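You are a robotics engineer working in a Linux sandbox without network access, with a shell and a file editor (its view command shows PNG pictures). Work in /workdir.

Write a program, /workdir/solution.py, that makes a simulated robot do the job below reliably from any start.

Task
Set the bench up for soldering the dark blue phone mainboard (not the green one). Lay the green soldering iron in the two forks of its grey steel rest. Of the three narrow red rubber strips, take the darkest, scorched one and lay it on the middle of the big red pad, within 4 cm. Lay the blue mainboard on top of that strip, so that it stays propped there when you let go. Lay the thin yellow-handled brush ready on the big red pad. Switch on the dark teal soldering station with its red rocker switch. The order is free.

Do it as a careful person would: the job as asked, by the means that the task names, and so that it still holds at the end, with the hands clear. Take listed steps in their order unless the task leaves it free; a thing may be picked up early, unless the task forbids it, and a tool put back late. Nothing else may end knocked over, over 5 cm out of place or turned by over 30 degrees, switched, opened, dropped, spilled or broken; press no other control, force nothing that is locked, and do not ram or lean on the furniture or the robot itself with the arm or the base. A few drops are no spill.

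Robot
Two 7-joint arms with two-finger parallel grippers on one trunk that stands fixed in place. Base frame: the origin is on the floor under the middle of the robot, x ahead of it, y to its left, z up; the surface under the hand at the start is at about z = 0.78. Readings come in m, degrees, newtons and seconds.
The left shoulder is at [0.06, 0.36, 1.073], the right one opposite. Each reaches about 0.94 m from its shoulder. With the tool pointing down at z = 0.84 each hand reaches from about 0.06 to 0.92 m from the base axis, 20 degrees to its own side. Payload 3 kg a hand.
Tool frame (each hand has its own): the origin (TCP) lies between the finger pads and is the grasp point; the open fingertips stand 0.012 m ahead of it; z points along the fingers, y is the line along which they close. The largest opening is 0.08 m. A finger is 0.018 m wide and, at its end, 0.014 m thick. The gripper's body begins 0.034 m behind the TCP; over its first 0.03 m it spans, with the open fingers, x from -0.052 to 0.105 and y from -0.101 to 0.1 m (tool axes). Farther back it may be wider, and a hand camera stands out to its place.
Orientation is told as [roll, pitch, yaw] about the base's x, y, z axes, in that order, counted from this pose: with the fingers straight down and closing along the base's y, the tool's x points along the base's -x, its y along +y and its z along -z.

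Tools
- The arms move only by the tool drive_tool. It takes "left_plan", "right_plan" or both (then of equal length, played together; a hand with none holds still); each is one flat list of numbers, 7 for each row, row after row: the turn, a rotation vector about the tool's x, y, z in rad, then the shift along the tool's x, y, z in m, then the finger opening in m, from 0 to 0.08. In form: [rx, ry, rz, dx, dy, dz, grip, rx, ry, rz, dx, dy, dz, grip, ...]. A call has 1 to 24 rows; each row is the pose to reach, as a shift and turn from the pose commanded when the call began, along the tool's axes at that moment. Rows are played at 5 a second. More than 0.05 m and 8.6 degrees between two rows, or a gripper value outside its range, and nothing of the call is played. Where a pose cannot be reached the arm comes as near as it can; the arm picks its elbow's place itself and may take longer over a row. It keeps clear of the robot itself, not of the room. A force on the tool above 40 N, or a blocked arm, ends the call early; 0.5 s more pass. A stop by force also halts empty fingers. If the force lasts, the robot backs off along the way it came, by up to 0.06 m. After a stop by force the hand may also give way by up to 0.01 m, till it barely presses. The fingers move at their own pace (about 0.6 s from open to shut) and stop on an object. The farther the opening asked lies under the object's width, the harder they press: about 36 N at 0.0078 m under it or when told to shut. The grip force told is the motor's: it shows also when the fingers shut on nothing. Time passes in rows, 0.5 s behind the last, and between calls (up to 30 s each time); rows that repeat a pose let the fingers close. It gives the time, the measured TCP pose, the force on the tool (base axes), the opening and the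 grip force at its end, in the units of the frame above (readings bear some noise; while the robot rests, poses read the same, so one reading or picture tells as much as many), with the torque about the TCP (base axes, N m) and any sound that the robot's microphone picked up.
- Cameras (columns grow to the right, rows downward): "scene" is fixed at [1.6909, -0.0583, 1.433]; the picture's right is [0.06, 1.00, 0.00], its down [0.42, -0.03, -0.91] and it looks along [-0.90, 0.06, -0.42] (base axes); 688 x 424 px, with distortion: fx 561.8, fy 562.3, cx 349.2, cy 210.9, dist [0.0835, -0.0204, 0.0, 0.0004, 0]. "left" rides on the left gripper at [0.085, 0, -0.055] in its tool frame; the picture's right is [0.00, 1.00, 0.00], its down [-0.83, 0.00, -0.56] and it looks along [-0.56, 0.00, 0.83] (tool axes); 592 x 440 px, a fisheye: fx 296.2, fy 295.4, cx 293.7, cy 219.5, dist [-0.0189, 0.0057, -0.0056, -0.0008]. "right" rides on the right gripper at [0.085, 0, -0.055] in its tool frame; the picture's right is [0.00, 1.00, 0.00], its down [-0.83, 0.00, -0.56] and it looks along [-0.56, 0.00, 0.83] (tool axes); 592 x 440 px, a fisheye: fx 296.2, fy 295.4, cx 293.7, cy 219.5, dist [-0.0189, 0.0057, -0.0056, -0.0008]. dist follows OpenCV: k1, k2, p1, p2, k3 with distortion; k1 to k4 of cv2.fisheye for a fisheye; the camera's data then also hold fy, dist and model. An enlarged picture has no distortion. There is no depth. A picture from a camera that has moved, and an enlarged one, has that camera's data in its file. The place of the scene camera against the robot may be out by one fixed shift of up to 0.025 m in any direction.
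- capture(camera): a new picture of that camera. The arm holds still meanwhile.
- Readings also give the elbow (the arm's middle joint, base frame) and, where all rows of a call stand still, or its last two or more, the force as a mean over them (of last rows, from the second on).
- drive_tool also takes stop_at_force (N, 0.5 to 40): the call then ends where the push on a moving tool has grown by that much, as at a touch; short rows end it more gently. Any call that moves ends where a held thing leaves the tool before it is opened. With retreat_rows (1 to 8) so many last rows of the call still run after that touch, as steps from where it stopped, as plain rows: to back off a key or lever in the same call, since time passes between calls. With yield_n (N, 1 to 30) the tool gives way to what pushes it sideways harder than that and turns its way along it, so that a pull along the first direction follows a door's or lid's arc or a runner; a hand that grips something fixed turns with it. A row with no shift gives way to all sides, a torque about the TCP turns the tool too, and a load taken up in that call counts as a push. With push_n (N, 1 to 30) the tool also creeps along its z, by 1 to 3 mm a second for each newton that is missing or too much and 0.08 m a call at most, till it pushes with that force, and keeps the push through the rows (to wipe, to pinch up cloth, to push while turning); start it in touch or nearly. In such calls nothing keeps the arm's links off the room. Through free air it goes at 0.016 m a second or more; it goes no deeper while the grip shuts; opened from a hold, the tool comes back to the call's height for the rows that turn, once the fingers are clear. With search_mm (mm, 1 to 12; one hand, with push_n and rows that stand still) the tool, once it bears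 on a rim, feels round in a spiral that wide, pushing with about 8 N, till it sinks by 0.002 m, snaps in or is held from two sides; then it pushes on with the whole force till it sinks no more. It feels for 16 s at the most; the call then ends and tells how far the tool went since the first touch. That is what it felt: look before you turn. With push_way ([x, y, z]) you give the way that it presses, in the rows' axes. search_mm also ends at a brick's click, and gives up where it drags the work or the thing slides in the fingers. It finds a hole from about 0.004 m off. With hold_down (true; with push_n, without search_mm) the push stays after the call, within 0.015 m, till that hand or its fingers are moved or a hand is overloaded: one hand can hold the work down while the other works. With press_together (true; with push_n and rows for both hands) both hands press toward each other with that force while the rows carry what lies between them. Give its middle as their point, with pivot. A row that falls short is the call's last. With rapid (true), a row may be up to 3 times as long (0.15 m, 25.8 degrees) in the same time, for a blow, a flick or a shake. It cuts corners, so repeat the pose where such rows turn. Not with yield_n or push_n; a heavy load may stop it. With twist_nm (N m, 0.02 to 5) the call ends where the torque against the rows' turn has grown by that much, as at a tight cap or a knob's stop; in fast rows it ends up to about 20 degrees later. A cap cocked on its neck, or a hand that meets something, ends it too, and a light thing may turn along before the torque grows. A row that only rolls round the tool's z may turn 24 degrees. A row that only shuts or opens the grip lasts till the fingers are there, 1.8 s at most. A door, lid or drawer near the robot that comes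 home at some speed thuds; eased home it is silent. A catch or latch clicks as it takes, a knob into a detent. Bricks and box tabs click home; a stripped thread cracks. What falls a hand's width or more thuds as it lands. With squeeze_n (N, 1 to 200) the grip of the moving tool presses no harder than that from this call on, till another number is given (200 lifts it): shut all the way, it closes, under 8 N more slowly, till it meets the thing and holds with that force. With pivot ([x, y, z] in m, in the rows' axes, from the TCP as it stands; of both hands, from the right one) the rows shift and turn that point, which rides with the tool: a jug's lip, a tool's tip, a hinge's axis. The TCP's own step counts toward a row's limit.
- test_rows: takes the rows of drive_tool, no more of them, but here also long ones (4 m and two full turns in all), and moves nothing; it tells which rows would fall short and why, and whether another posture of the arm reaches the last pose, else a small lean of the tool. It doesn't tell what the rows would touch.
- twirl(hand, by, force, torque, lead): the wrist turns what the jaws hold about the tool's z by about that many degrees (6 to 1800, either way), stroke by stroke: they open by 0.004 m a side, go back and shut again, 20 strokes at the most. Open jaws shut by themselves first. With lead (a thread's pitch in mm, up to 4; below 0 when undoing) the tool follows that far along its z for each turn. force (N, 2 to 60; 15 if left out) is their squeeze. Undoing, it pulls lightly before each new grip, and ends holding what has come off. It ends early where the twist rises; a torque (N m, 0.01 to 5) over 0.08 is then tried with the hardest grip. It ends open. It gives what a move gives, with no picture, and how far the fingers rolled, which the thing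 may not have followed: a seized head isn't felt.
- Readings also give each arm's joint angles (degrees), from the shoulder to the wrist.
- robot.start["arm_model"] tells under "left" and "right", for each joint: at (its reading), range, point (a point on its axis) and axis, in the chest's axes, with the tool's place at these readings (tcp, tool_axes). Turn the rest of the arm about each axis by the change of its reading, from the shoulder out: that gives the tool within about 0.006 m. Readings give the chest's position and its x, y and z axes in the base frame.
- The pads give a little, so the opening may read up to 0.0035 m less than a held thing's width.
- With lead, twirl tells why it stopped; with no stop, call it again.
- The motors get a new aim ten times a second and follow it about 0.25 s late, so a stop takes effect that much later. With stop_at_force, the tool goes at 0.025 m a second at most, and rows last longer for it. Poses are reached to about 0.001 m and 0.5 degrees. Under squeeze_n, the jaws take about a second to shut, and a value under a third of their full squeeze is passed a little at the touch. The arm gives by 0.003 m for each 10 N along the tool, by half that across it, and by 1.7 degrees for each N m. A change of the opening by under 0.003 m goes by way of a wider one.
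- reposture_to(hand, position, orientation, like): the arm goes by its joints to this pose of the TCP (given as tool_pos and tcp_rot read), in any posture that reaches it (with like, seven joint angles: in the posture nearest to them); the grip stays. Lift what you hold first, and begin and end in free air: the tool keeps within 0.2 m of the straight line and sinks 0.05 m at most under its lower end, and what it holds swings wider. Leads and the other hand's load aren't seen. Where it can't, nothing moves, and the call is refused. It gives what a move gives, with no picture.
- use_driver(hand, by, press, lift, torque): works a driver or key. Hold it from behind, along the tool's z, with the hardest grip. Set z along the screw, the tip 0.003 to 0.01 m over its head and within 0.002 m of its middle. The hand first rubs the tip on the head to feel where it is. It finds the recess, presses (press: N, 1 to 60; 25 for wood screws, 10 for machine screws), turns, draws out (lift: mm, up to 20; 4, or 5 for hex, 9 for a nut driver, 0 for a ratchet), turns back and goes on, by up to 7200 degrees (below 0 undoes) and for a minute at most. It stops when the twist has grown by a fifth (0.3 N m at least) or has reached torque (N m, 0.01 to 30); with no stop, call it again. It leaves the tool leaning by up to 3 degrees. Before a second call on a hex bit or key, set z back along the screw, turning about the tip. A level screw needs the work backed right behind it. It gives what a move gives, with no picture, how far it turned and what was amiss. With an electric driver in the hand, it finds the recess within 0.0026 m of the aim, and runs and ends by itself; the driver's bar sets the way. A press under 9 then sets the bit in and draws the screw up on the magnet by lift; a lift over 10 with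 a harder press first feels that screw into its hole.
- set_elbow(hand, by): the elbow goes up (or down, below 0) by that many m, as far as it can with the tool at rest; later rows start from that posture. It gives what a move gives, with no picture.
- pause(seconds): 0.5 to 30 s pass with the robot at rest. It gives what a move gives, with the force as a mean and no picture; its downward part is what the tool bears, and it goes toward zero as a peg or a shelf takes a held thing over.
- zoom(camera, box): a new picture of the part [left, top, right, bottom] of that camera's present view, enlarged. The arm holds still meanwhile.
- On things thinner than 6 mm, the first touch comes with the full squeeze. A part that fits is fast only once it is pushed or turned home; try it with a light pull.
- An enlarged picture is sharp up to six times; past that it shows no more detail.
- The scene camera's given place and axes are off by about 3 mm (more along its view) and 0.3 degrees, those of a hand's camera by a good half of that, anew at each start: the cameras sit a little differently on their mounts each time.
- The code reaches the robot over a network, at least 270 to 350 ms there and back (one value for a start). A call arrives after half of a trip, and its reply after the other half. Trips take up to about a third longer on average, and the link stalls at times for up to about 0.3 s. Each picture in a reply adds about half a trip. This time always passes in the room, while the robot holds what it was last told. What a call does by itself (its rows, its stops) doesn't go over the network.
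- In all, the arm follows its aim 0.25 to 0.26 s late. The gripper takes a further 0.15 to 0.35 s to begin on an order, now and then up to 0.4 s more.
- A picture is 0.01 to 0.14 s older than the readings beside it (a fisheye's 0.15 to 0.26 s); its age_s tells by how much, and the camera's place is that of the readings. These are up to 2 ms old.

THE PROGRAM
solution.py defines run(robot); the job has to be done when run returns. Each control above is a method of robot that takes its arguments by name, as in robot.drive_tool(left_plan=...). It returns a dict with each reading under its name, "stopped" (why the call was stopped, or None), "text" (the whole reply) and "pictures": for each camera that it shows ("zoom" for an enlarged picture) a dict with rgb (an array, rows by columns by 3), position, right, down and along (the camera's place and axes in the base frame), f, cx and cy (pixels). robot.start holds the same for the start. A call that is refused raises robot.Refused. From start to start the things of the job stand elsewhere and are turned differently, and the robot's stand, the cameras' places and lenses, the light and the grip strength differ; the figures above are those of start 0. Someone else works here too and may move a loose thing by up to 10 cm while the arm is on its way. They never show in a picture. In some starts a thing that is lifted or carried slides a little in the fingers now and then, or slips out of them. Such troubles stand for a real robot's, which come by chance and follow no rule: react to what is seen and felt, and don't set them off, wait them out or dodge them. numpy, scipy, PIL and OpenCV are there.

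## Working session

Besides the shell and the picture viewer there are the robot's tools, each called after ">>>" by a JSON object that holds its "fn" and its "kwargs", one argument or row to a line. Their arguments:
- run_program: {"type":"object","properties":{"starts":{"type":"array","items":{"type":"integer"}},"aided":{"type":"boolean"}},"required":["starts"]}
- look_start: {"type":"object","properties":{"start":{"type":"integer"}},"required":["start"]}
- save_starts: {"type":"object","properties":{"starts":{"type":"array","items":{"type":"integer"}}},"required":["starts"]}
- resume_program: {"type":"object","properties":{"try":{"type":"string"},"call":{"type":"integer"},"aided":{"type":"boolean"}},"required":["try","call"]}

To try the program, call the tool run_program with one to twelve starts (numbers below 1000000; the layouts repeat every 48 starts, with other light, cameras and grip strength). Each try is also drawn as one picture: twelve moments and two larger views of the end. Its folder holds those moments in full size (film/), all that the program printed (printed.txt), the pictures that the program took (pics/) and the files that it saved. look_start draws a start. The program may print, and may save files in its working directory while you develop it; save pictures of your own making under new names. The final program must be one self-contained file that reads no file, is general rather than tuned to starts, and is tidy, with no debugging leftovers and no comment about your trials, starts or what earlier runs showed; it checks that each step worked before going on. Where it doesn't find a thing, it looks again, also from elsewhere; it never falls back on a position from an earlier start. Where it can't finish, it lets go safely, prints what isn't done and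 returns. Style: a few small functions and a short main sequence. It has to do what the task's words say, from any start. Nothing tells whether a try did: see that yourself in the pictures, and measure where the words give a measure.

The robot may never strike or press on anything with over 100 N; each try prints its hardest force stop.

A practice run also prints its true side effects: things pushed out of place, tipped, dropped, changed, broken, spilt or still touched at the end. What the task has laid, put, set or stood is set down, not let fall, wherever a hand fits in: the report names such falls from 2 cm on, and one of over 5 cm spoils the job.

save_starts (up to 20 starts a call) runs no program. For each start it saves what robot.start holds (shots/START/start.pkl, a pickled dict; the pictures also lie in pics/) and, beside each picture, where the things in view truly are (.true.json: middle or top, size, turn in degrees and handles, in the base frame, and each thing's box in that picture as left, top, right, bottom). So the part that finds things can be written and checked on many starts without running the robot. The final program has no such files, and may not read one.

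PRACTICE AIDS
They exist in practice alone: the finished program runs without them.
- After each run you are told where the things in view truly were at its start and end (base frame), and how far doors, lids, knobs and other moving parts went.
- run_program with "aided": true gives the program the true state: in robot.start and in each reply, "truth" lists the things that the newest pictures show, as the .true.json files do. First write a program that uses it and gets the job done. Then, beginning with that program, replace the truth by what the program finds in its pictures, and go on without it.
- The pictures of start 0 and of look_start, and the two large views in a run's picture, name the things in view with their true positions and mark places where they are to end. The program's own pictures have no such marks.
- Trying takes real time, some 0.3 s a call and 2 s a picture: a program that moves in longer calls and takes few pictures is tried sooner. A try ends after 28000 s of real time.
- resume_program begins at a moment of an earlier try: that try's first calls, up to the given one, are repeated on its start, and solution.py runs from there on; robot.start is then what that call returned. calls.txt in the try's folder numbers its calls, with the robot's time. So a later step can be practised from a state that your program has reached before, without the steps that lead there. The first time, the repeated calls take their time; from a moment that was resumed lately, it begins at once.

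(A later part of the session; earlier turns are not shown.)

>>> {"fn": "run_program", "kwargs": {
  "starts": [69,50,52,54,28,29,30,31,32,33,34,35]
}}

```text
start 69: the program ran to its end; ended at 401 s after 149 calls; force stops 0; side effects: none; picture: runs/026_start69/film.png
truly, at the start (base frame, m): soldering iron middle [0.321, 0.003, 0.795], turned -101.0 degrees; iron rest top [0.347, -0.155, 0.804], turned -90.0 degrees; scorched rubber block middle [0.409, 0.195, 0.787], turned 0.0 degrees; red soldering pad middle [0.372, 0.07, 0.785], turned -92.0 degrees; blue phone mainboard middle [0.406, 0.13, 0.79], turned 94.0 degrees; yellow flux brush middle [0.645, 0.35, 0.784], turned -88.0 degrees; soldering station switch middle [0.606, -0.118, 0.83], turned to -12.0 degrees (shut -12.0, open 12.0); temperature dial middle [0.614, -0.067, 0.839], turned to 120.0 degrees (shut 0.0, open 240.0); tan supply lead middle [0.415, 0.378, 0.845]; white supply lead middle [0.401, 0.38, 0.844]; beige supply lead middle [0.409, 0.388, 0.84]; curing box lid middle [0.434, -0.221, 0.815], turned to -0.0 degrees (shut 0.0, open 100.0); red supply lead middle [0.388, 0.39, 0.832]; soldering station middle [0.62, -0.085, 0.804], turned -90.0 degrees; soldering iron cord middle [0.498, -0.173, 0.784]; paper warranty label middle [0.464, -0.127, 0.783], its own corners [[0.445, -0.114, 0.784], [0.465, -0.149, 0.781], [0.482, -0.139, 0.782], [0.462, -0.104, 0.784]], 100% lying open
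truly, at the end (base frame, m): soldering iron middle [0.345, -0.142, 0.811], turned -93.0 degrees; iron rest top [0.347, -0.155, 0.804], turned -90.0 degrees; scorched rubber block middle [0.343, 0.062, 0.792], turned 89.0 degrees; red soldering pad middle [0.372, 0.07, 0.785], turned -92.0 degrees; blue phone mainboard middle [0.34, 0.062, 0.798], turned 88.0 degrees; yellow flux brush middle [0.373, 0.158, 0.792], turned 178.0 degrees; soldering station switch middle [0.606, -0.118, 0.83], turned to 12.0 degrees (shut -12.0, open 12.0); white earbud middle [0.47, 0.119, 0.791], turned -102.0 degrees; white ear tip middle [0.482, 0.152, 0.789], turned -87.0 degrees; earpiece speaker middle [0.457, 0.106, 0.789], turned -66.0 degrees; earbud cell middle [0.475, 0.154, 0.785], turned -101.0 degrees; taped sensor middle [0.475, 0.142, 0.785], turned -94.0 degrees; plastic pry stick middle [0.477, 0.093, 0.79], turned -28.0 degrees; long rubber block middle [0.417, 0.225, 0.787], turned 0.0 degrees; large shield can middle [0.505, 0.159, 0.784], turned -75.0 degrees; square lithium cell middle [0.503, 0.118, 0.785], turned -70.0 degrees
truly, parts that move: soldering station switch turns from -12 (shut) to 12 (open) degrees: -12 at the start, -12 to 12 on the way, 12 at the end; temperature dial turns from 0 (shut) to 240 (open) degrees: 120 at the start, 120 to 120 on the way, 120 at the end; curing box lid turns from 0 (shut) to 100 (open) degrees: -0 at the start, -0 to -0 on the way, -0 at the end; right mat lid turns from 0 (shut) to 130 (open) degrees: -0 at the start, -0 to -0 on the way, -0 at the end; middle mat lid turns from 0 (shut) to 130 (open) degrees: -0 at the start, -0 to -0 on the way, -0 at the end; tweezers arm turns from 0 (shut) to 5 (open) degrees: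 -0 at the start, -0 to -0 on the way, -0 at the end; charger switch turns from -12 (shut) to 12 (open) degrees: -12 at the start, -12 to -12 on the way, -12 at the end; curing box button slides from 0 (shut) to 2 (open) mm: -0 at the start, -0 to -0 on the way, -0 at the end
The bench is set up.

start 50: the program ran to its end; ended at 342 s after 132 calls; force stops 0; side effects: none; picture: runs/026_start50/film.png
truly, at the start (base frame, m): soldering iron middle [0.321, -0.047, 0.795], turned -101.0 degrees; iron rest top [0.347, -0.205, 0.804], turned -90.0 degrees; scorched rubber block middle [0.409, 0.145, 0.787], turned 0.0 degrees; red soldering pad middle [0.372, 0.02, 0.785], turned -92.0 degrees; blue phone mainboard middle [0.41, 0.094, 0.79], turned 2.0 degrees; yellow flux brush middle [0.828, 0.335, 0.784], turned -119.0 degrees; soldering station switch middle [0.606, -0.168, 0.83], turned to -12.0 degrees (shut -12.0, open 12.0); charger switch middle [0.54, 0.525, 0.987], turned to -12.0 degrees (shut -12.0, open 12.0); temperature dial middle [0.614, -0.117, 0.839], turned to 120.0 degrees (shut 0.0, open 240.0); fan rotor middle [0.585, -0.43, 0.847], turned to -0.0 degrees (shut 0.0, open 360.0); tan supply lead middle [0.415, 0.328, 0.845]; board brush middle [0.591, 0.289, 0.786], turned -82.0 degrees; soldering station cord middle [0.674, -0.231, 0.799]; curing box lid middle [0.434, -0.271, 0.815], turned to -0.0 degrees (shut 0.0, open 100.0); white supply lead middle [0.401, 0.33, 0.844]; beige supply lead middle [0.409, 0.338, 0.84]
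truly, at the end (base frame, m): soldering iron middle [0.346, -0.192, 0.811], turned -89.0 degrees; iron rest top [0.347, -0.205, 0.804], turned -90.0 degrees; scorched rubber block middle [0.342, 0.028, 0.792], turned -91.0 degrees; red soldering pad middle [0.372, 0.02, 0.785], turned -92.0 degrees; blue phone mainboard middle [0.338, 0.035, 0.798], turned 88.0 degrees; yellow flux brush middle [0.378, 0.113, 0.792], turned -2.0 degrees; soldering station switch middle [0.606, -0.168, 0.83], turned to 11.9 degrees (shut -12.0, open 12.0); long rubber block middle [0.417, 0.175, 0.787], turned 0.0 degrees; white ear tip middle [0.482, 0.102, 0.789], turned -87.0 degrees; earbud cell middle [0.475, 0.104, 0.785], turned -100.0 degrees; tan supply lead middle [0.415, 0.328, 0.845]; taped sensor middle [0.475, 0.092, 0.785], turned -94.0 degrees; white supply lead middle [0.401, 0.33, 0.844]; white earbud middle [0.47, 0.069, 0.791], turned -102.0 degrees; camera bracket middle [0.506, 0.151, 0.784], turned -92.0 degrees; loudspeaker module middle [0.396, 0.246, 0.785], turned -28.0 degrees
truly, parts that move: soldering station switch turns from -12 (shut) to 12 (open) degrees: -12 at the start, -12 to 11.9 on the way, 11.9 at the end; charger switch turns from -12 (shut) to 12 (open) degrees: -12 at the start, -12 to -12 on the way, -12 at the end; temperature dial turns from 0 (shut) to 240 (open) degrees: 120 at the start, 120 to 120 on the way, 120 at the end; fan rotor turns from 0 (shut) to 360 (open) degrees: -0 at the start, -0 to -0 on the way, -0 at the end; curing box lid turns from 0 (shut) to 100 (open) degrees: -0 at the start, -0 to -0 on the way, -0 at the end; middle mat lid turns from 0 (shut) to 130 (open) degrees: -0 at the start, -0 to -0 on the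 way, -0 at the end; left mat lid turns from 0 (shut) to 130 (open) degrees: -0 at the start, -0 to -0 on the way, -0 at the end; right mat lid turns from 0 (shut) to 130 (open) degrees: -0 at the start, -0 to -0 on the way, -0 at the end
The bench is set up.

start 52: the program ran to its end; ended at 377 s after 145 calls; force stops 0; side effects: none; picture: runs/026_start52/film.png
truly, at the start (base frame, m): soldering iron middle [0.321, -0.047, 0.795], turned -101.0 degrees; iron rest top [0.347, -0.205, 0.804], turned -90.0 degrees; scorched rubber block middle [0.409, 0.145, 0.787], turned 0.0 degrees; red soldering pad middle [0.372, 0.02, 0.785], turned -92.0 degrees; blue phone mainboard middle [0.376, 0.08, 0.79], turned -4.0 degrees; yellow flux brush middle [0.645, 0.3, 0.784], turned -88.0 degrees; soldering station switch middle [0.606, -0.168, 0.83], turned to -12.0 degrees (shut -12.0, open 12.0); fan rotor middle [0.585, -0.43, 0.847], turned to -0.0 degrees (shut 0.0, open 360.0); fume fan middle [0.57, -0.43, 0.842], turned -90.0 degrees; curing box cord middle [0.607, -0.339, 0.792]; curing box plug middle [0.757, -0.335, 0.81], turned -90.0 degrees; fume fan cord middle [0.671, -0.427, 0.799]; soldering station cord middle [0.674, -0.231, 0.799]; tan supply lead middle [0.415, 0.328, 0.845]; fume fan plug middle [0.757, -0.425, 0.81], turned -90.0 degrees; soldering station plug middle [0.757, -0.245, 0.81], turned -90.0 degrees
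truly, at the end (base frame, m): soldering iron middle [0.345, -0.19, 0.811], turned -92.0 degrees; iron rest top [0.347, -0.205, 0.804], turned -90.0 degrees; scorched rubber block middle [0.359, 0.044, 0.792], turned 19.0 degrees; red soldering pad middle [0.372, 0.02, 0.785], turned -92.0 degrees; blue phone mainboard middle [0.361, 0.046, 0.798], turned 19.0 degrees; yellow flux brush middle [0.376, 0.115, 0.792], turned -2.0 degrees; soldering station switch middle [0.606, -0.168, 0.83], turned to 11.9 degrees (shut -12.0, open 12.0); long rubber block middle [0.418, 0.177, 0.787], turned -1.0 degrees; white ear tip middle [0.483, 0.102, 0.789], turned -87.0 degrees; tan supply lead middle [0.415, 0.328, 0.845]; earbud cell middle [0.475, 0.104, 0.785], turned -101.0 degrees; white supply lead middle [0.401, 0.33, 0.844]; taped sensor middle [0.475, 0.092, 0.785], turned -94.0 degrees; camera bracket middle [0.506, 0.15, 0.784], turned -92.0 degrees; white earbud middle [0.47, 0.069, 0.791], turned -102.0 degrees; loudspeaker module middle [0.396, 0.246, 0.785], turned -28.0 degrees
truly, parts that move: soldering station switch turns from -12 (shut) to 12 (open) degrees: -12 at the start, -12 to 12 on the way, 11.9 at the end; fan rotor turns from 0 (shut) to 360 (open) degrees: -0 at the start, -0 to -0 on the way, -0 at the end; charger switch turns from -12 (shut) to 12 (open) degrees: -12 at the start, -12 to -12 on the way, -12 at the end; earbud case lid turns from 0 (shut) to 105 (open) degrees: -0 at the start, -0 to -0 on the way, -0 at the end; temperature dial turns from 0 (shut) to 240 (open) degrees: 120 at the start, 120 to 120 on the way, 120 at the end; middle mat lid turns from 0 (shut) to 130 (open) degrees: -0 at the start, -0 to -0 on the way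, -0 at the end; right mat lid turns from 0 (shut) to 130 (open) degrees: -0 at the start, -0 to -0 on the way, -0 at the end; left mat lid turns from 0 (shut) to 130 (open) degrees: -0 at the start, -0 to -0 on the way, -0 at the end
The bench is set up.

start 54: the program ran to its end; ended at 561 s after 222 calls; force stops 0; side effects: none; picture: runs/026_start54/film.png
truly, at the start (base frame, m): soldering iron middle [0.321, -0.047, 0.795], turned -101.0 degrees; iron rest top [0.347, -0.205, 0.804], turned -90.0 degrees; scorched rubber block middle [0.409, 0.145, 0.787], turned 0.0 degrees; red soldering pad middle [0.372, 0.02, 0.785], turned -92.0 degrees; blue phone mainboard middle [0.369, 0.105, 0.79], turned -7.0 degrees; yellow flux brush middle [0.772, 0.119, 0.784], turned 78.0 degrees; soldering station switch middle [0.606, -0.168, 0.83], turned to -12.0 degrees (shut -12.0, open 12.0); tan supply lead middle [0.415, 0.328, 0.845]; white supply lead middle [0.401, 0.33, 0.844]; beige supply lead middle [0.409, 0.338, 0.84]; broken display piece middle [0.498, 0.225, 0.781], turned 0.0 degrees; flux jar lid middle [0.6, 0.14, 0.801], turned -90.0 degrees; camera bracket middle [0.506, 0.151, 0.784], turned -92.0 degrees; curing box lid middle [0.434, -0.271, 0.815], turned to -0.0 degrees (shut 0.0, open 100.0); black jack adapter middle [0.492, 0.264, 0.783], turned -98.0 degrees; long rubber block middle [0.417, 0.175, 0.787], turned 0.0 degrees
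truly, at the end (base frame, m): soldering iron middle [0.345, -0.191, 0.811], turned -92.0 degrees; iron rest top [0.347, -0.205, 0.804], turned -90.0 degrees; scorched rubber block middle [0.344, 0.03, 0.792], turned -92.0 degrees; red soldering pad middle [0.372, 0.02, 0.785], turned -92.0 degrees; blue phone mainboard middle [0.342, 0.037, 0.798], turned 87.0 degrees; yellow flux brush middle [0.371, 0.104, 0.792], turned 8.0 degrees; soldering station switch middle [0.606, -0.168, 0.83], turned to 12.0 degrees (shut -12.0, open 12.0); long rubber block middle [0.418, 0.176, 0.787], turned -1.0 degrees; white ear tip middle [0.483, 0.101, 0.789], turned -87.0 degrees; earbud cell middle [0.476, 0.104, 0.785], turned -100.0 degrees; taped sensor middle [0.475, 0.092, 0.785], turned -94.0 degrees; white earbud middle [0.47, 0.069, 0.791], turned -102.0 degrees; tan supply lead middle [0.415, 0.328, 0.845]; earpiece speaker middle [0.457, 0.056, 0.789], turned -66.0 degrees; charging board middle [0.353, 0.214, 0.781], turned -28.0 degrees; camera bracket middle [0.506, 0.15, 0.784], turned -92.0 degrees
truly, parts that move: soldering station switch turns from -12 (shut) to 12 (open) degrees: -12 at the start, -12 to 12 on the way, 12 at the end; curing box lid turns from 0 (shut) to 100 (open) degrees: -0 at the start, -0 to -0 on the way, -0 at the end; temperature dial turns from 0 (shut) to 240 (open) degrees: 120 at the start, 120 to 120 on the way, 120 at the end; middle mat lid turns from 0 (shut) to 130 (open) degrees: -0 at the start, -0 to -0 on the way, -0 at the end; right mat lid turns from 0 (shut) to 130 (open) degrees: -0 at the start, -0 to -0 on the way, -0 at the end; left mat lid turns from 0 (shut) to 130 (open) degrees: -0 at the start, -0 to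 -0 on the way, -0 at the end; tweezers arm turns from 0 (shut) to 5 (open) degrees: -0 at the start, -0 to -0 on the way, -0 at the end; charger switch turns from -12 (shut) to 12 (open) degrees: -12 at the start, -12 to -12 on the way, -12 at the end
strip_on_pad: stopped in row 7 (left hand): the held thing left the tool; the commanded pose is now the measured one
strip_on_pad: the fingers did not close well on the blue mainboard
board_on_strip: stopped in row 8 (left hand): the held thing left the tool; the commanded pose is now the measured one
brush_on_pad: stopped in row 3 (left hand): the held thing left the tool; the commanded pose is now the measured one
The bench is set up.

start 28: the program ran to its end; ended at 461 s after 177 calls; force stops 0; side effects: none; picture: runs/026_start28/film.png
truly, at the start (base frame, m): soldering iron middle [0.271, 0.003, 0.795], turned -101.0 degrees; iron rest top [0.297, -0.155, 0.804], turned -90.0 degrees; scorched rubber block middle [0.359, 0.195, 0.787], turned 0.0 degrees; red soldering pad middle [0.322, 0.07, 0.785], turned -92.0 degrees; blue phone mainboard middle [0.299, 0.146, 0.79], turned 83.0 degrees; yellow flux brush middle [0.774, 0.323, 0.784], turned 103.0 degrees; soldering station switch middle [0.556, -0.118, 0.83], turned to -12.0 degrees (shut -12.0, open 12.0); temperature dial middle [0.564, -0.067, 0.839], turned to 120.0 degrees (shut 0.0, open 240.0); soldering station plug middle [0.707, -0.195, 0.81], turned -90.0 degrees; soldering station cord middle [0.624, -0.181, 0.799]; soldering station middle [0.57, -0.085, 0.804], turned -90.0 degrees; flux jar lid middle [0.55, 0.19, 0.801], turned -90.0 degrees; tan supply lead middle [0.365, 0.378, 0.845]; curing box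 plug middle [0.707, -0.285, 0.81], turned -90.0 degrees; charger switch middle [0.49, 0.575, 0.987], turned to -12.0 degrees (shut -12.0, open 12.0); white supply lead middle [0.351, 0.38, 0.844]
truly, at the end (base frame, m): soldering iron middle [0.296, -0.141, 0.811], turned -91.0 degrees; iron rest top [0.297, -0.155, 0.804], turned -90.0 degrees; scorched rubber block middle [0.293, 0.078, 0.792], turned -91.0 degrees; red soldering pad middle [0.322, 0.07, 0.785], turned -92.0 degrees; blue phone mainboard middle [0.292, 0.079, 0.798], turned -92.0 degrees; yellow flux brush middle [0.326, 0.149, 0.792], turned 8.0 degrees; soldering station switch middle [0.556, -0.118, 0.83], turned to 11.8 degrees (shut -12.0, open 12.0); white earbud middle [0.42, 0.119, 0.791], turned -102.0 degrees; charger switch middle [0.49, 0.575, 0.987], turned to -12.0 degrees (shut -12.0, open 12.0); white ear tip middle [0.432, 0.152, 0.789], turned -87.0 degrees; earpiece speaker middle [0.407, 0.106, 0.789], turned -67.0 degrees; earbud cell middle [0.425, 0.154, 0.785], turned -101.0 degrees; taped sensor middle [0.425, 0.142, 0.785], turned -94.0 degrees; plastic pry stick middle [0.427, 0.093, 0.79], turned -28.0 degrees; silicone work mat middle [0.364, 0.084, 0.784], turned -92.0 degrees; long rubber block middle [0.367, 0.225, 0.787], turned 0.0 degrees
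truly, parts that move: soldering station switch turns from -12 (shut) to 12 (open) degrees: -12 at the start, -12 to 12 on the way, 11.8 at the end; temperature dial turns from 0 (shut) to 240 (open) degrees: 120 at the start, 120 to 120 on the way, 120 at the end; charger switch turns from -12 (shut) to 12 (open) degrees: -12 at the start, -12 to -12 on the way, -12 at the end; right mat lid turns from 0 (shut) to 130 (open) degrees: -0 at the start, -0 to -0 on the way, -0 at the end; middle mat lid turns from 0 (shut) to 130 (open) degrees: -0 at the start, -0 to -0 on the way, -0 at the end; left mat lid turns from 0 (shut) to 130 (open) degrees: -0 at the start, -0 to -0 on the way, -0 at the end; curing box lid turns from 0 (shut) to 100 (open) degrees: -0 at the start, -0 to -0 on the way, -0 at the end; tweezers arm turns from 0 (shut) to 5 (open) degrees: -0 at the start, -0 to -0 on the way, -0 at the end
The bench is set up.

start 29: the program ran to its end; ended at 421 s after 154 calls; force stops 0; side effects: none; picture: runs/026_start29/film.png
truly, at the start (base frame, m): soldering iron middle [0.321, -0.047, 0.795], turned -101.0 degrees; iron rest top [0.347, -0.205, 0.804], turned -90.0 degrees; scorched rubber block middle [0.409, 0.145, 0.787], turned 0.0 degrees; red soldering pad middle [0.372, 0.02, 0.785], turned -92.0 degrees; blue phone mainboard middle [0.406, 0.09, 0.79], turned 111.0 degrees; yellow flux brush middle [0.849, 0.425, 0.784], turned -88.0 degrees; soldering station switch middle [0.606, -0.168, 0.83], turned to -12.0 degrees (shut -12.0, open 12.0); temperature dial middle [0.614, -0.117, 0.839], turned to 120.0 degrees (shut 0.0, open 240.0); curing box lid middle [0.434, -0.271, 0.815], turned to -0.0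 degrees (shut 0.0, open 100.0); flux jar lid middle [0.6, 0.14, 0.801], turned -90.0 degrees; charger switch middle [0.54, 0.525, 0.987], turned to -12.0 degrees (shut -12.0, open 12.0); soldering iron cord middle [0.498, -0.223, 0.784]; soldering station middle [0.62, -0.135, 0.804], turned -90.0 degrees; flux jar middle [0.6, 0.14, 0.791], turned -90.0 degrees; paper warranty label middle [0.464, -0.177, 0.783], its own corners [[0.445, -0.164, 0.784], [0.465, -0.199, 0.781], [0.482, -0.189, 0.782], [0.463, -0.154, 0.784]], 100% lying open; tan supply lead middle [0.415, 0.328, 0.845]
truly, at the end (base frame, m): soldering iron middle [0.344, -0.191, 0.811], turned -91.0 degrees; iron rest top [0.347, -0.205, 0.804], turned -90.0 degrees; scorched rubber block middle [0.343, 0.022, 0.792], turned -81.0 degrees; red soldering pad middle [0.372, 0.02, 0.785], turned -92.0 degrees; blue phone mainboard middle [0.342, 0.021, 0.798], turned 101.0 degrees; yellow flux brush middle [0.369, 0.102, 0.792], turned 8.0 degrees; soldering station switch middle [0.606, -0.168, 0.83], turned to 12.0 degrees (shut -12.0, open 12.0); long rubber block middle [0.417, 0.176, 0.787], turned -1.0 degrees; white ear tip middle [0.482, 0.102, 0.789], turned -87.0 degrees; earbud cell middle [0.475, 0.104, 0.785], turned -101.0 degrees; white earbud middle [0.47, 0.069, 0.791], turned -102.0 degrees; taped sensor middle [0.475, 0.092, 0.785], turned -94.0 degrees; earpiece speaker middle [0.457, 0.056, 0.789], turned -66.0 degrees; charging board middle [0.353, 0.214, 0.781], turned -28.0 degrees; tan supply lead middle [0.415, 0.328, 0.845]; camera bracket middle [0.506, 0.15, 0.784], turned -92.0 degrees
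truly, parts that move: soldering station switch turns from -12 (shut) to 12 (open) degrees: -12 at the start, -12 to 12 on the way, 12 at the end; temperature dial turns from 0 (shut) to 240 (open) degrees: 120 at the start, 120 to 120 on the way, 120 at the end; curing box lid turns from 0 (shut) to 100 (open) degrees: -0 at the start, -0 to -0 on the way, -0 at the end; charger switch turns from -12 (shut) to 12 (open) degrees: -12 at the start, -12 to -12 on the way, -12 at the end; fan rotor turns from 0 (shut) to 360 (open) degrees: -0 at the start, -0 to -0 on the way, -0 at the end; heating plate dial turns from 0 (shut) to 240 (open) degrees: 0 at the start, 0 to 0 on the way, 0 at the end; middle mat lid turns from 0 (shut) to 130 (open) degrees: -0 at the start, -0 to -0 on the way, -0 at the end; right mat lid turns from 0 (shut) to 130 (open) degrees: -0 at the start, -0 to -0 on the way, -0 at the end
brush_on_pad: 0.08596454263704277 is not a number from 0 to 0.08
The hand is not clear yet: 0.08596454263704277 is not a number from 0 to 0.08
The hand is not clear yet: 0.08596454263704277 is not a number from 0 to 0.08
The hand is not clear yet: 0.08596454263704277 is not a number from 0 to 0.08
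The bench is set up.

start 30: the program ran to its end; ended at 721 s after 287 calls; force stops 1, the hardest at 40 N; side effects: none; picture: runs/026_start30/film.png
truly, at the start (base frame, m): soldering iron middle [0.371, -0.047, 0.795], turned -101.0 degrees; iron rest top [0.397, -0.205, 0.804], turned -90.0 degrees; scorched rubber block middle [0.459, 0.145, 0.787], turned 0.0 degrees; red soldering pad middle [0.422, 0.02, 0.785], turned -92.0 degrees; blue phone mainboard middle [0.436, 0.092, 0.79], turned -154.0 degrees; yellow flux brush middle [0.916, 0.376, 0.784], turned -57.0 degrees; soldering station switch middle [0.656, -0.168, 0.83], turned to -12.0 degrees (shut -12.0, open 12.0); tan supply lead middle [0.465, 0.328, 0.845]; white supply lead middle [0.451, 0.33, 0.844]; beige supply lead middle [0.459, 0.338, 0.84]; charger switch middle [0.59, 0.525, 0.987], turned to -12.0 degrees (shut -12.0, open 12.0); red supply lead middle [0.438, 0.34, 0.832]; temperature dial middle [0.664, -0.117, 0.839], turned to 120.0 degrees (shut 0.0, open 240.0); broken display piece middle [0.548, 0.225, 0.781], turned 0.0 degrees; black jack adapter middle [0.542, 0.264, 0.783], turned -98.0 degrees; curing box lid middle [0.484, -0.271, 0.815], turned to -0.0 degrees (shut 0.0, open 100.0)
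truly, at the end (base frame, m): soldering iron middle [0.392, -0.192, 0.811], turned -91.0 degrees; iron rest top [0.397, -0.205, 0.804], turned -90.0 degrees; scorched rubber block middle [0.393, 0.01, 0.792], turned 98.0 degrees; red soldering pad middle [0.422, 0.02, 0.785], turned -92.0 degrees; blue phone mainboard middle [0.392, 0.01, 0.798], turned 99.0 degrees; yellow flux brush middle [0.425, 0.109, 0.792], turned -2.0 degrees; soldering station switch middle [0.656, -0.168, 0.83], turned to 11.9 degrees (shut -12.0, open 12.0); white earbud middle [0.52, 0.069, 0.791], turned -102.0 degrees; white ear tip middle [0.532, 0.102, 0.789], turned -87.0 degrees; earbud cell middle [0.525, 0.104, 0.785], turned -100.0 degrees; earpiece speaker middle [0.507, 0.056, 0.789], turned -66.0 degrees; taped sensor middle [0.525, 0.092, 0.785], turned -94.0 degrees; long rubber block middle [0.467, 0.175, 0.787], turned 0.0 degrees; plastic pry stick middle [0.527, 0.043, 0.79], turned -28.0 degrees; large shield can middle [0.555, 0.109, 0.784], turned -75.0 degrees; square lithium cell middle [0.553, 0.068, 0.785], turned -70.0 degrees
truly, parts that move: soldering station switch turns from -12 (shut) to 12 (open) degrees: -12 at the start, -12 to 12 on the way, 11.9 at the end; charger switch turns from -12 (shut) to 12 (open) degrees: -12 at the start, -12 to -12 on the way, -12 at the end; temperature dial turns from 0 (shut) to 240 (open) degrees: 120 at the start, 120 to 120 on the way, 120 at the end; curing box lid turns from 0 (shut) to 100 (open) degrees: -0 at the start, -0 to -0 on the way, -0 at the end; tweezers arm turns from 0 (shut) to 5 (open) degrees: -0 at the start, -0 to -0 on the way, -0 at the end; middle mat lid turns from 0 (shut) to 130 (open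) degrees: -0 at the start, -0 to -0 on the way, -0 at the end; right mat lid turns from 0 (shut) to 130 (open) degrees: -0 at the start, -0 to -0 on the way, -0 at the end; earbud case lid turns from 0 (shut) to 105 (open) degrees: -0 at the start, -0 to -0 on the way, -0 at the end
brush_on_pad: 0.08596454263704277 is not a number from 0 to 0.08
The hand is not clear yet: 0.08596454263704277 is not a number from 0 to 0.08
The hand is not clear yet: 0.08596454263704277 is not a number from 0 to 0.08
The hand is not clear yet: 0.08596454263704277 is not a number from 0 to 0.08
brush_on_pad: 0.08596454263704277 is not a number from 0 to 0.08
The hand is not clear yet: 0.08596454263704277 is not a number from 0 to 0.08
The hand is not clear yet: 0.08596454263704277 is not a number from 0 to 0.08
The hand is not clear yet: 0.08596454263704277 is not a number from 0 to 0.08
brush_on_pad: 0.08719019439109946 is not a number from 0 to 0.08
The hand is not clear yet: 0.08719019439109946 is not a number from 0 to 0.08
The hand is not clear yet: 0.08719019439109946 is not a number from 0 to 0.08
The hand is not clear yet: 0.08719019439109946 is not a number from 0 to 0.08
brush_on_pad: 0.0847388908829861 is not a number from 0 to 0.08
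The hand is not clear yet: 0.0847388908829861 is not a number from 0 to 0.08
The hand is not clear yet: 0.0847388908829861 is not a number from 0 to 0.08
The hand is not clear yet: 0.0847388908829861 is not a number from 0 to 0.08
brush_on_pad: 0.08596454263704277 is not a number from 0 to 0.08
The hand is not clear yet: 0.08596454263704277 is not a number from 0 to 0.08
The hand is not clear yet: 0.08596454263704277 is not a number from 0 to 0.08
The hand is not clear yet: 0.08596454263704277 is not a number from 0 to 0.08
brush_on_pad: stopped in row 3 (left hand): the force on the tool passed its limit at 40 N (the readings are from after the stop); the commanded pose is now the measured one
The bench is set up.

start 31: the program ran to its end; ended at 550 s after 201 calls; force stops 0; side effects: none; picture: runs/026_start31/film.png
truly, at the start (base frame, m): soldering iron middle [0.271, 0.003, 0.795], turned -101.0 degrees; iron rest top [0.297, -0.155, 0.804], turned -90.0 degrees; scorched rubber block middle [0.359, 0.195, 0.787], turned 0.0 degrees; red soldering pad middle [0.322, 0.07, 0.785], turned -92.0 degrees; blue phone mainboard middle [0.273, 0.153, 0.79], turned 76.0 degrees; yellow flux brush middle [0.595, 0.35, 0.784], turned -88.0 degrees; soldering station switch middle [0.556, -0.118, 0.83], turned to -12.0 degrees (shut -12.0, open 12.0); tan supply lead middle [0.365, 0.378, 0.845]; charger switch middle [0.49, 0.575, 0.987], turned to -12.0 degrees (shut -12.0, open 12.0); board brush middle [0.541, 0.339, 0.786], turned -82.0 degrees; white supply lead middle [0.351, 0.38, 0.844]; beige supply lead middle [0.359, 0.388, 0.84]; flux jar lid middle [0.55, 0.19, 0.801], turned -90.0 degrees; black jack adapter middle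 [0.442, 0.314, 0.783], turned -98.0 degrees; broken display piece middle [0.448, 0.275, 0.781], turned 0.0 degrees; flux jar middle [0.55, 0.19, 0.791], turned -90.0 degrees
truly, at the end (base frame, m): soldering iron middle [0.293, -0.141, 0.811], turned -92.0 degrees; iron rest top [0.297, -0.155, 0.804], turned -90.0 degrees; scorched rubber block middle [0.294, 0.078, 0.792], turned -81.0 degrees; red soldering pad middle [0.322, 0.07, 0.785], turned -92.0 degrees; blue phone mainboard middle [0.287, 0.072, 0.798], turned -85.0 degrees; yellow flux brush middle [0.322, 0.15, 0.792], turned -172.0 degrees; soldering station switch middle [0.556, -0.118, 0.83], turned to 11.8 degrees (shut -12.0, open 12.0); white earbud middle [0.42, 0.119, 0.791], turned -102.0 degrees; white ear tip middle [0.432, 0.152, 0.789], turned -87.0 degrees; earpiece speaker middle [0.407, 0.106, 0.789], turned -67.0 degrees; earbud cell middle [0.425, 0.154, 0.785], turned -100.0 degrees; charger switch middle [0.49, 0.575, 0.987], turned to -12.0 degrees (shut -12.0, open 12.0); taped sensor middle [0.425, 0.142, 0.785], turned -94.0 degrees; plastic pry stick middle [0.427, 0.093, 0.79], turned -28.0 degrees; long rubber block middle [0.368, 0.228, 0.787], turned -2.0 degrees; silicone work mat middle [0.364, 0.084, 0.784], turned -92.0 degrees
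truly, parts that move: soldering station switch turns from -12 (shut) to 12 (open) degrees: -12 at the start, -12 to 12 on the way, 11.8 at the end; charger switch turns from -12 (shut) to 12 (open) degrees: -12 at the start, -12 to -12 on the way, -12 at the end; temperature dial turns from 0 (shut) to 240 (open) degrees: 120 at the start, 120 to 120 on the way, 120 at the end; right mat lid turns from 0 (shut) to 130 (open) degrees: -0 at the start, -0 to -0 on the way, -0 at the end; middle mat lid turns from 0 (shut) to 130 (open) degrees: -0 at the start, -0 to -0 on the way, -0 at the end; left mat lid turns from 0 (shut) to 130 (open) degrees: -0 at the start, -0 to -0 on the way, -0 at the end; curing box lid turns from 0 (shut) to 100 (open) degrees: -0 at the start, -0 to -0 on the way, -0 at the end; tweezers arm turns from 0 (shut) to 5 (open) degrees: -0 at the start, -0 to -0 on the way, -0 at the end
The bench is set up.

start 32: the program ran to its end; ended at 384 s after 143 calls; force stops 0; side effects: none; picture: runs/026_start32/film.png
truly, at the start (base frame, m): soldering iron middle [0.321, 0.003, 0.795], turned -101.0 degrees; iron rest top [0.347, -0.155, 0.804], turned -90.0 degrees; scorched rubber block middle [0.409, 0.195, 0.787], turned 0.0 degrees; red soldering pad middle [0.372, 0.07, 0.785], turned -92.0 degrees; blue phone mainboard middle [0.409, 0.148, 0.79], turned -90.0 degrees; yellow flux brush middle [0.645, 0.35, 0.784], turned -88.0 degrees; soldering station switch middle [0.606, -0.118, 0.83], turned to -12.0 degrees (shut -12.0, open 12.0); temperature dial middle [0.614, -0.067, 0.839], turned to 120.0 degrees (shut 0.0, open 240.0); curing box lid middle [0.434, -0.221, 0.815], turned to -0.0 degrees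 (shut 0.0, open 100.0); paper warranty label middle [0.464, -0.126, 0.783], its own corners [[0.446, -0.114, 0.784], [0.465, -0.149, 0.781], [0.482, -0.139, 0.782], [0.463, -0.104, 0.784]], 100% lying open; right mat lid middle [0.495, -0.058, 0.788], turned to -0.0 degrees (shut 0.0, open 130.0); soldering iron cord middle [0.498, -0.173, 0.784]; spare part pack middle [0.481, -0.105, 0.782], turned 0.0 degrees; soldering station middle [0.62, -0.085, 0.804], turned -90.0 degrees; red precision screwdriver middle [0.448, -0.057, 0.793], turned -97.0 degrees; middle mat lid middle [0.497, -0.021, 0.788], turned to -0.0 degrees (shut 0.0, open 130.0)
truly, at the end (base frame, m): soldering iron middle [0.342, -0.139, 0.811], turned -90.0 degrees; iron rest top [0.347, -0.155, 0.804], turned -90.0 degrees; scorched rubber block middle [0.344, 0.077, 0.792], turned -81.0 degrees; red soldering pad middle [0.372, 0.07, 0.785], turned -92.0 degrees; blue phone mainboard middle [0.339, 0.076, 0.798], turned -82.0 degrees; yellow flux brush middle [0.375, 0.15, 0.792], turned -12.0 degrees; soldering station switch middle [0.606, -0.118, 0.83], turned to 12.0 degrees (shut -12.0, open 12.0); long rubber block middle [0.417, 0.225, 0.787], turned 0.0 degrees; white ear tip middle [0.482, 0.152, 0.789], turned -87.0 degrees; earbud cell middle [0.475, 0.154, 0.785], turned -100.0 degrees; white earbud middle [0.47, 0.119, 0.791], turned -102.0 degrees; taped sensor middle [0.475, 0.142, 0.785], turned -94.0 degrees; earpiece speaker middle [0.457, 0.106, 0.789], turned -67.0 degrees; camera bracket middle [0.506, 0.201, 0.784], turned -92.0 degrees; large shield can middle [0.505, 0.159, 0.784], turned -75.0 degrees; tan supply lead middle [0.415, 0.378, 0.845]
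truly, parts that move: soldering station switch turns from -12 (shut) to 12 (open) degrees: -12 at the start, -12 to 12 on the way, 12 at the end; temperature dial turns from 0 (shut) to 240 (open) degrees: 120 at the start, 120 to 120 on the way, 120 at the end; curing box lid turns from 0 (shut) to 100 (open) degrees: -0 at the start, -0 to -0 on the way, -0 at the end; right mat lid turns from 0 (shut) to 130 (open) degrees: -0 at the start, -0 to -0 on the way, -0 at the end; middle mat lid turns from 0 (shut) to 130 (open) degrees: -0 at the start, -0 to -0 on the way, -0 at the end; charger switch turns from -12 (shut) to 12 (open) degrees: -12 at the start, -12 to -12 on the way, -12 at the end; earbud case lid turns from 0 (shut) to 105 (open) degrees: -0 at the start, -0 to -0 on the way, -0 at the end; heating plate dial turns from 0 (shut) to 240 (open) degrees: 0 at the start, 0 to 0 on the way, 0 at the end
The bench is set up.

start 33: the program ran to its end; ended at 389 s after 147 calls; force stops 0; side effects: none; picture: runs/026_start33/film.png
truly, at the start (base frame, m): soldering iron middle [0.271, -0.097, 0.795], turned -101.0 degrees; iron rest top [0.297, -0.255, 0.804], turned -90.0 degrees; scorched rubber block middle [0.359, 0.095, 0.787], turned 0.0 degrees; red soldering pad middle [0.322, -0.03, 0.785], turned -92.0 degrees; blue phone mainboard middle [0.361, 0.045, 0.79], turned 166.0 degrees; yellow flux brush middle [0.739, 0.103, 0.784], turned 102.0 degrees; soldering station switch middle [0.556, -0.218, 0.83], turned to -12.0 degrees (shut -12.0, open 12.0); curing box lid middle [0.384, -0.321, 0.815], turned to -0.0 degrees (shut 0.0, open 100.0); curing box button middle [0.367, -0.401, 0.811], slid to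 -0.0 (shut 0.0, open 0.002); UV curing box middle [0.385, -0.339, 0.795], turned -90.0 degrees; soldering iron cord middle [0.448, -0.273, 0.784]; flux jar lid middle [0.55, 0.09, 0.801], turned -90.0 degrees; paper warranty label middle [0.422, -0.228, 0.783], its own corners [[0.401, -0.221, 0.783], [0.43, -0.248, 0.78], [0.444, -0.234, 0.782], [0.414, -0.207, 0.785]], 100% lying open; temperature dial middle [0.564, -0.167, 0.839], turned to 120.0 degrees (shut 0.0, open 240.0); fan rotor middle [0.535, -0.48, 0.847], turned to -0.0 degrees (shut 0.0, open 360.0); spare part pack middle [0.431, -0.205, 0.782], turned 0.0 degrees
truly, at the end (base frame, m): soldering iron middle [0.295, -0.241, 0.811], turned -90.0 degrees; iron rest top [0.297, -0.256, 0.804], turned -90.0 degrees; scorched rubber block middle [0.296, -0.017, 0.792], turned -91.0 degrees; red soldering pad middle [0.322, -0.03, 0.785], turned -92.0 degrees; blue phone mainboard middle [0.296, -0.011, 0.798], turned 88.0 degrees; yellow flux brush middle [0.327, 0.054, 0.792], turned 8.0 degrees; soldering station switch middle [0.556, -0.218, 0.83], turned to 12.0 degrees (shut -12.0, open 12.0); white earbud middle [0.42, 0.019, 0.791], turned -102.0 degrees; white ear tip middle [0.432, 0.052, 0.789], turned -87.0 degrees; earbud cell middle [0.425, 0.054, 0.785], turned -101.0 degrees; earpiece speaker middle [0.407, 0.006, 0.789], turned -67.0 degrees; taped sensor middle [0.425, 0.042, 0.785], turned -94.0 degrees; plastic pry stick middle [0.427, -0.007, 0.79], turned -28.0 degrees; long rubber block middle [0.367, 0.125, 0.787], turned 0.0 degrees; large shield can middle [0.455, 0.059, 0.784], turned -75.0 degrees; square lithium cell middle [0.453, 0.019, 0.785], turned -70.0 degrees
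truly, parts that move: soldering station switch turns from -12 (shut) to 12 (open) degrees: -12 at the start, -12 to 12 on the way, 12 at the end; curing box lid turns from 0 (shut) to 100 (open) degrees: -0 at the start, -0 to -0 on the way, -0 at the end; curing box button slides from 0 (shut) to 2 (open) mm: -0 at the start, -0 to -0 on the way, -0 at the end; temperature dial turns from 0 (shut) to 240 (open) degrees: 120 at the start, 120 to 120 on the way, 120 at the end; fan rotor turns from 0 (shut) to 360 (open) degrees: -0 at the start, -0 to -0 on the way, -0 at the end; left mat lid turns from 0 (shut) to 130 (open) degrees: -0 at the start, -0 to -0 on the way, -0 at the end; middle mat lid turns from 0 (shut) to 130 (open) degrees: -0 at the start, -0 to -0 on the way, -0 at the end; right mat lid turns from 0 (shut) to 130 (open) degrees: -0 at the start, -0 to -0 on the way, -0 at the end
The bench is set up.

start 34: the program ran to its end; ended at 498 s after 188 calls; force stops 0; side effects: none; picture: runs/026_start34/film.png
truly, at the start (base frame, m): soldering iron middle [0.271, 0.003, 0.795], turned -101.0 degrees; iron rest top [0.297, -0.155, 0.804], turned -90.0 degrees; scorched rubber block middle [0.359, 0.195, 0.787], turned 0.0 degrees; red soldering pad middle [0.322, 0.07, 0.785], turned -92.0 degrees; blue phone mainboard middle [0.275, 0.12, 0.79], turned -73.0 degrees; yellow flux brush middle [0.763, 0.444, 0.784], turned 136.0 degrees; soldering station switch middle [0.556, -0.118, 0.83], turned to -12.0 degrees (shut -12.0, open 12.0); tan supply lead middle [0.365, 0.378, 0.845]; white supply lead middle [0.351, 0.38, 0.844]; beige supply lead middle [0.359, 0.388, 0.84]; charger switch middle [0.49,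 0.575, 0.987], turned to -12.0 degrees (shut -12.0, open 12.0); red supply lead middle [0.338, 0.39, 0.832]; soldering station plug middle [0.707, -0.195, 0.81], turned -90.0 degrees; curing box plug middle [0.707, -0.285, 0.81], turned -90.0 degrees; black jack adapter middle [0.442, 0.314, 0.783], turned -98.0 degrees; broken display piece middle [0.448, 0.275, 0.781], turned 0.0 degrees
truly, at the end (base frame, m): soldering iron middle [0.297, -0.141, 0.811], turned -90.0 degrees; iron rest top [0.297, -0.155, 0.804], turned -90.0 degrees; scorched rubber block middle [0.293, 0.078, 0.792], turned -91.0 degrees; red soldering pad middle [0.322, 0.07, 0.785], turned -92.0 degrees; blue phone mainboard middle [0.292, 0.077, 0.798], turned -92.0 degrees; yellow flux brush middle [0.322, 0.148, 0.792], turned -172.0 degrees; soldering station switch middle [0.556, -0.118, 0.83], turned to 11.8 degrees (shut -12.0, open 12.0); white earbud middle [0.42, 0.119, 0.791], turned -102.0 degrees; white ear tip middle [0.432, 0.152, 0.789], turned -87.0 degrees; earpiece speaker middle [0.407, 0.106, 0.789], turned -66.0 degrees; charger switch middle [0.49, 0.575, 0.987], turned to -12.0 degrees (shut -12.0, open 12.0); earbud cell middle [0.425, 0.154, 0.785], turned -101.0 degrees; taped sensor middle [0.425, 0.142, 0.785], turned -94.0 degrees; plastic pry stick middle [0.427, 0.093, 0.79], turned -28.0 degrees; silicone work mat middle [0.364, 0.084, 0.784], turned -92.0 degrees; long rubber block middle [0.367, 0.225, 0.787], turned 0.0 degrees
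truly, parts that move: soldering station switch turns from -12 (shut) to 12 (open) degrees: -12 at the start, -12 to 11.8 on the way, 11.8 at the end; charger switch turns from -12 (shut) to 12 (open) degrees: -12 at the start, -12 to -12 on the way, -12 at the end; earbud case lid turns from 0 (shut) to 105 (open) degrees: -0 at the start, -0 to -0 on the way, -0 at the end; temperature dial turns from 0 (shut) to 240 (open) degrees: 120 at the start, 120 to 120 on the way, 120 at the end; right mat lid turns from 0 (shut) to 130 (open) degrees: -0 at the start, -0 to -0 on the way, -0 at the end; middle mat lid turns from 0 (shut) to 130 (open) degrees: -0 at the start, -0 to -0 on the way, -0 at the end; left mat lid turns from 0 (shut) to 130 (open) degrees: -0 at the start, -0 to -0 on the way, -0 at the end; curing box lid turns from 0 (shut) to 100 (open) degrees: -0 at the start, -0 to -0 on the way, -0 at the end
strip_on_pad: a pose is out of reach
The bench is set up.

start 35: the program ran to its end; ended at 434 s after 167 calls; force stops 0; side effects: none; picture: runs/026_start35/film.png
truly, at the start (base frame, m): soldering iron middle [0.321, -0.097, 0.795], turned -101.0 degrees; iron rest top [0.347, -0.255, 0.804], turned -90.0 degrees; scorched rubber block middle [0.409, 0.095, 0.787], turned 0.0 degrees; red soldering pad middle [0.372, -0.03, 0.785], turned -92.0 degrees; blue phone mainboard middle [0.325, 0.02, 0.79], turned -73.0 degrees; yellow flux brush middle [0.86, 0.163, 0.784], turned -78.0 degrees; soldering station switch middle [0.606, -0.218, 0.83], turned to -12.0 degrees (shut -12.0, open 12.0); tan supply lead middle [0.415, 0.278, 0.845]; white supply lead middle [0.401, 0.28, 0.844]; beige supply lead middle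 [0.409, 0.288, 0.84]; temperature dial middle [0.614, -0.167, 0.839], turned to 120.0 degrees (shut 0.0, open 240.0); red supply lead middle [0.388, 0.29, 0.832]; curing box lid middle [0.434, -0.321, 0.815], turned to -0.0 degrees (shut 0.0, open 100.0); broken display piece middle [0.498, 0.175, 0.781], turned 0.0 degrees; black jack adapter middle [0.492, 0.214, 0.783], turned -98.0 degrees; camera bracket middle [0.506, 0.101, 0.784], turned -92.0 degrees
truly, at the end (base frame, m): soldering iron middle [0.341, -0.243, 0.811], turned -91.0 degrees; iron rest top [0.347, -0.255, 0.804], turned -90.0 degrees; scorched rubber block middle [0.342, -0.023, 0.792], turned -91.0 degrees; red soldering pad middle [0.372, -0.03, 0.785], turned -92.0 degrees; blue phone mainboard middle [0.341, -0.023, 0.798], turned -92.0 degrees; yellow flux brush middle [0.374, 0.063, 0.792], turned -2.0 degrees; soldering station switch middle [0.606, -0.218, 0.83], turned to 11.9 degrees (shut -12.0, open 12.0); white ear tip middle [0.482, 0.052, 0.789], turned -87.0 degrees; white earbud middle [0.47, 0.019, 0.791], turned -102.0 degrees; earbud cell middle [0.475, 0.054, 0.785], turned -101.0 degrees; taped sensor middle [0.475, 0.042, 0.785], turned -94.0 degrees; earpiece speaker middle [0.457, 0.006, 0.789], turned -66.0 degrees; long rubber block middle [0.417, 0.125, 0.787], turned 0.0 degrees; plastic pry stick middle [0.477, -0.007, 0.79], turned -28.0 degrees; large shield can middle [0.505, 0.059, 0.784], turned -75.0 degrees; square lithium cell middle [0.503, 0.018, 0.785], turned -70.0 degrees
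truly, parts that move: soldering station switch turns from -12 (shut) to 12 (open) degrees: -12 at the start, -12 to 11.9 on the way, 11.9 at the end; temperature dial turns from 0 (shut) to 240 (open) degrees: 120 at the start, 120 to 120 on the way, 120 at the end; curing box lid turns from 0 (shut) to 100 (open) degrees: -0 at the start, -0 to -0 on the way, -0 at the end; left mat lid turns from 0 (shut) to 130 (open) degrees: -0 at the start, -0 to -0 on the way, -0 at the end; middle mat lid turns from 0 (shut) to 130 (open) degrees: -0 at the start, -0 to -0 on the way, -0 at the end; right mat lid turns from 0 (shut) to 130 (open) degrees: -0 at the start, -0 to -0 on the way, -0 at the end; tweezers arm turns from 0 (shut) to 5 (open) degrees: -0 at the start, -0 to -0 on the way, -0 at the end; charger switch turns from -12 (shut) to 12 (open) degrees: -12 at the start, -12 to -12 on the way, -12 at the end
The bench is set up.
```

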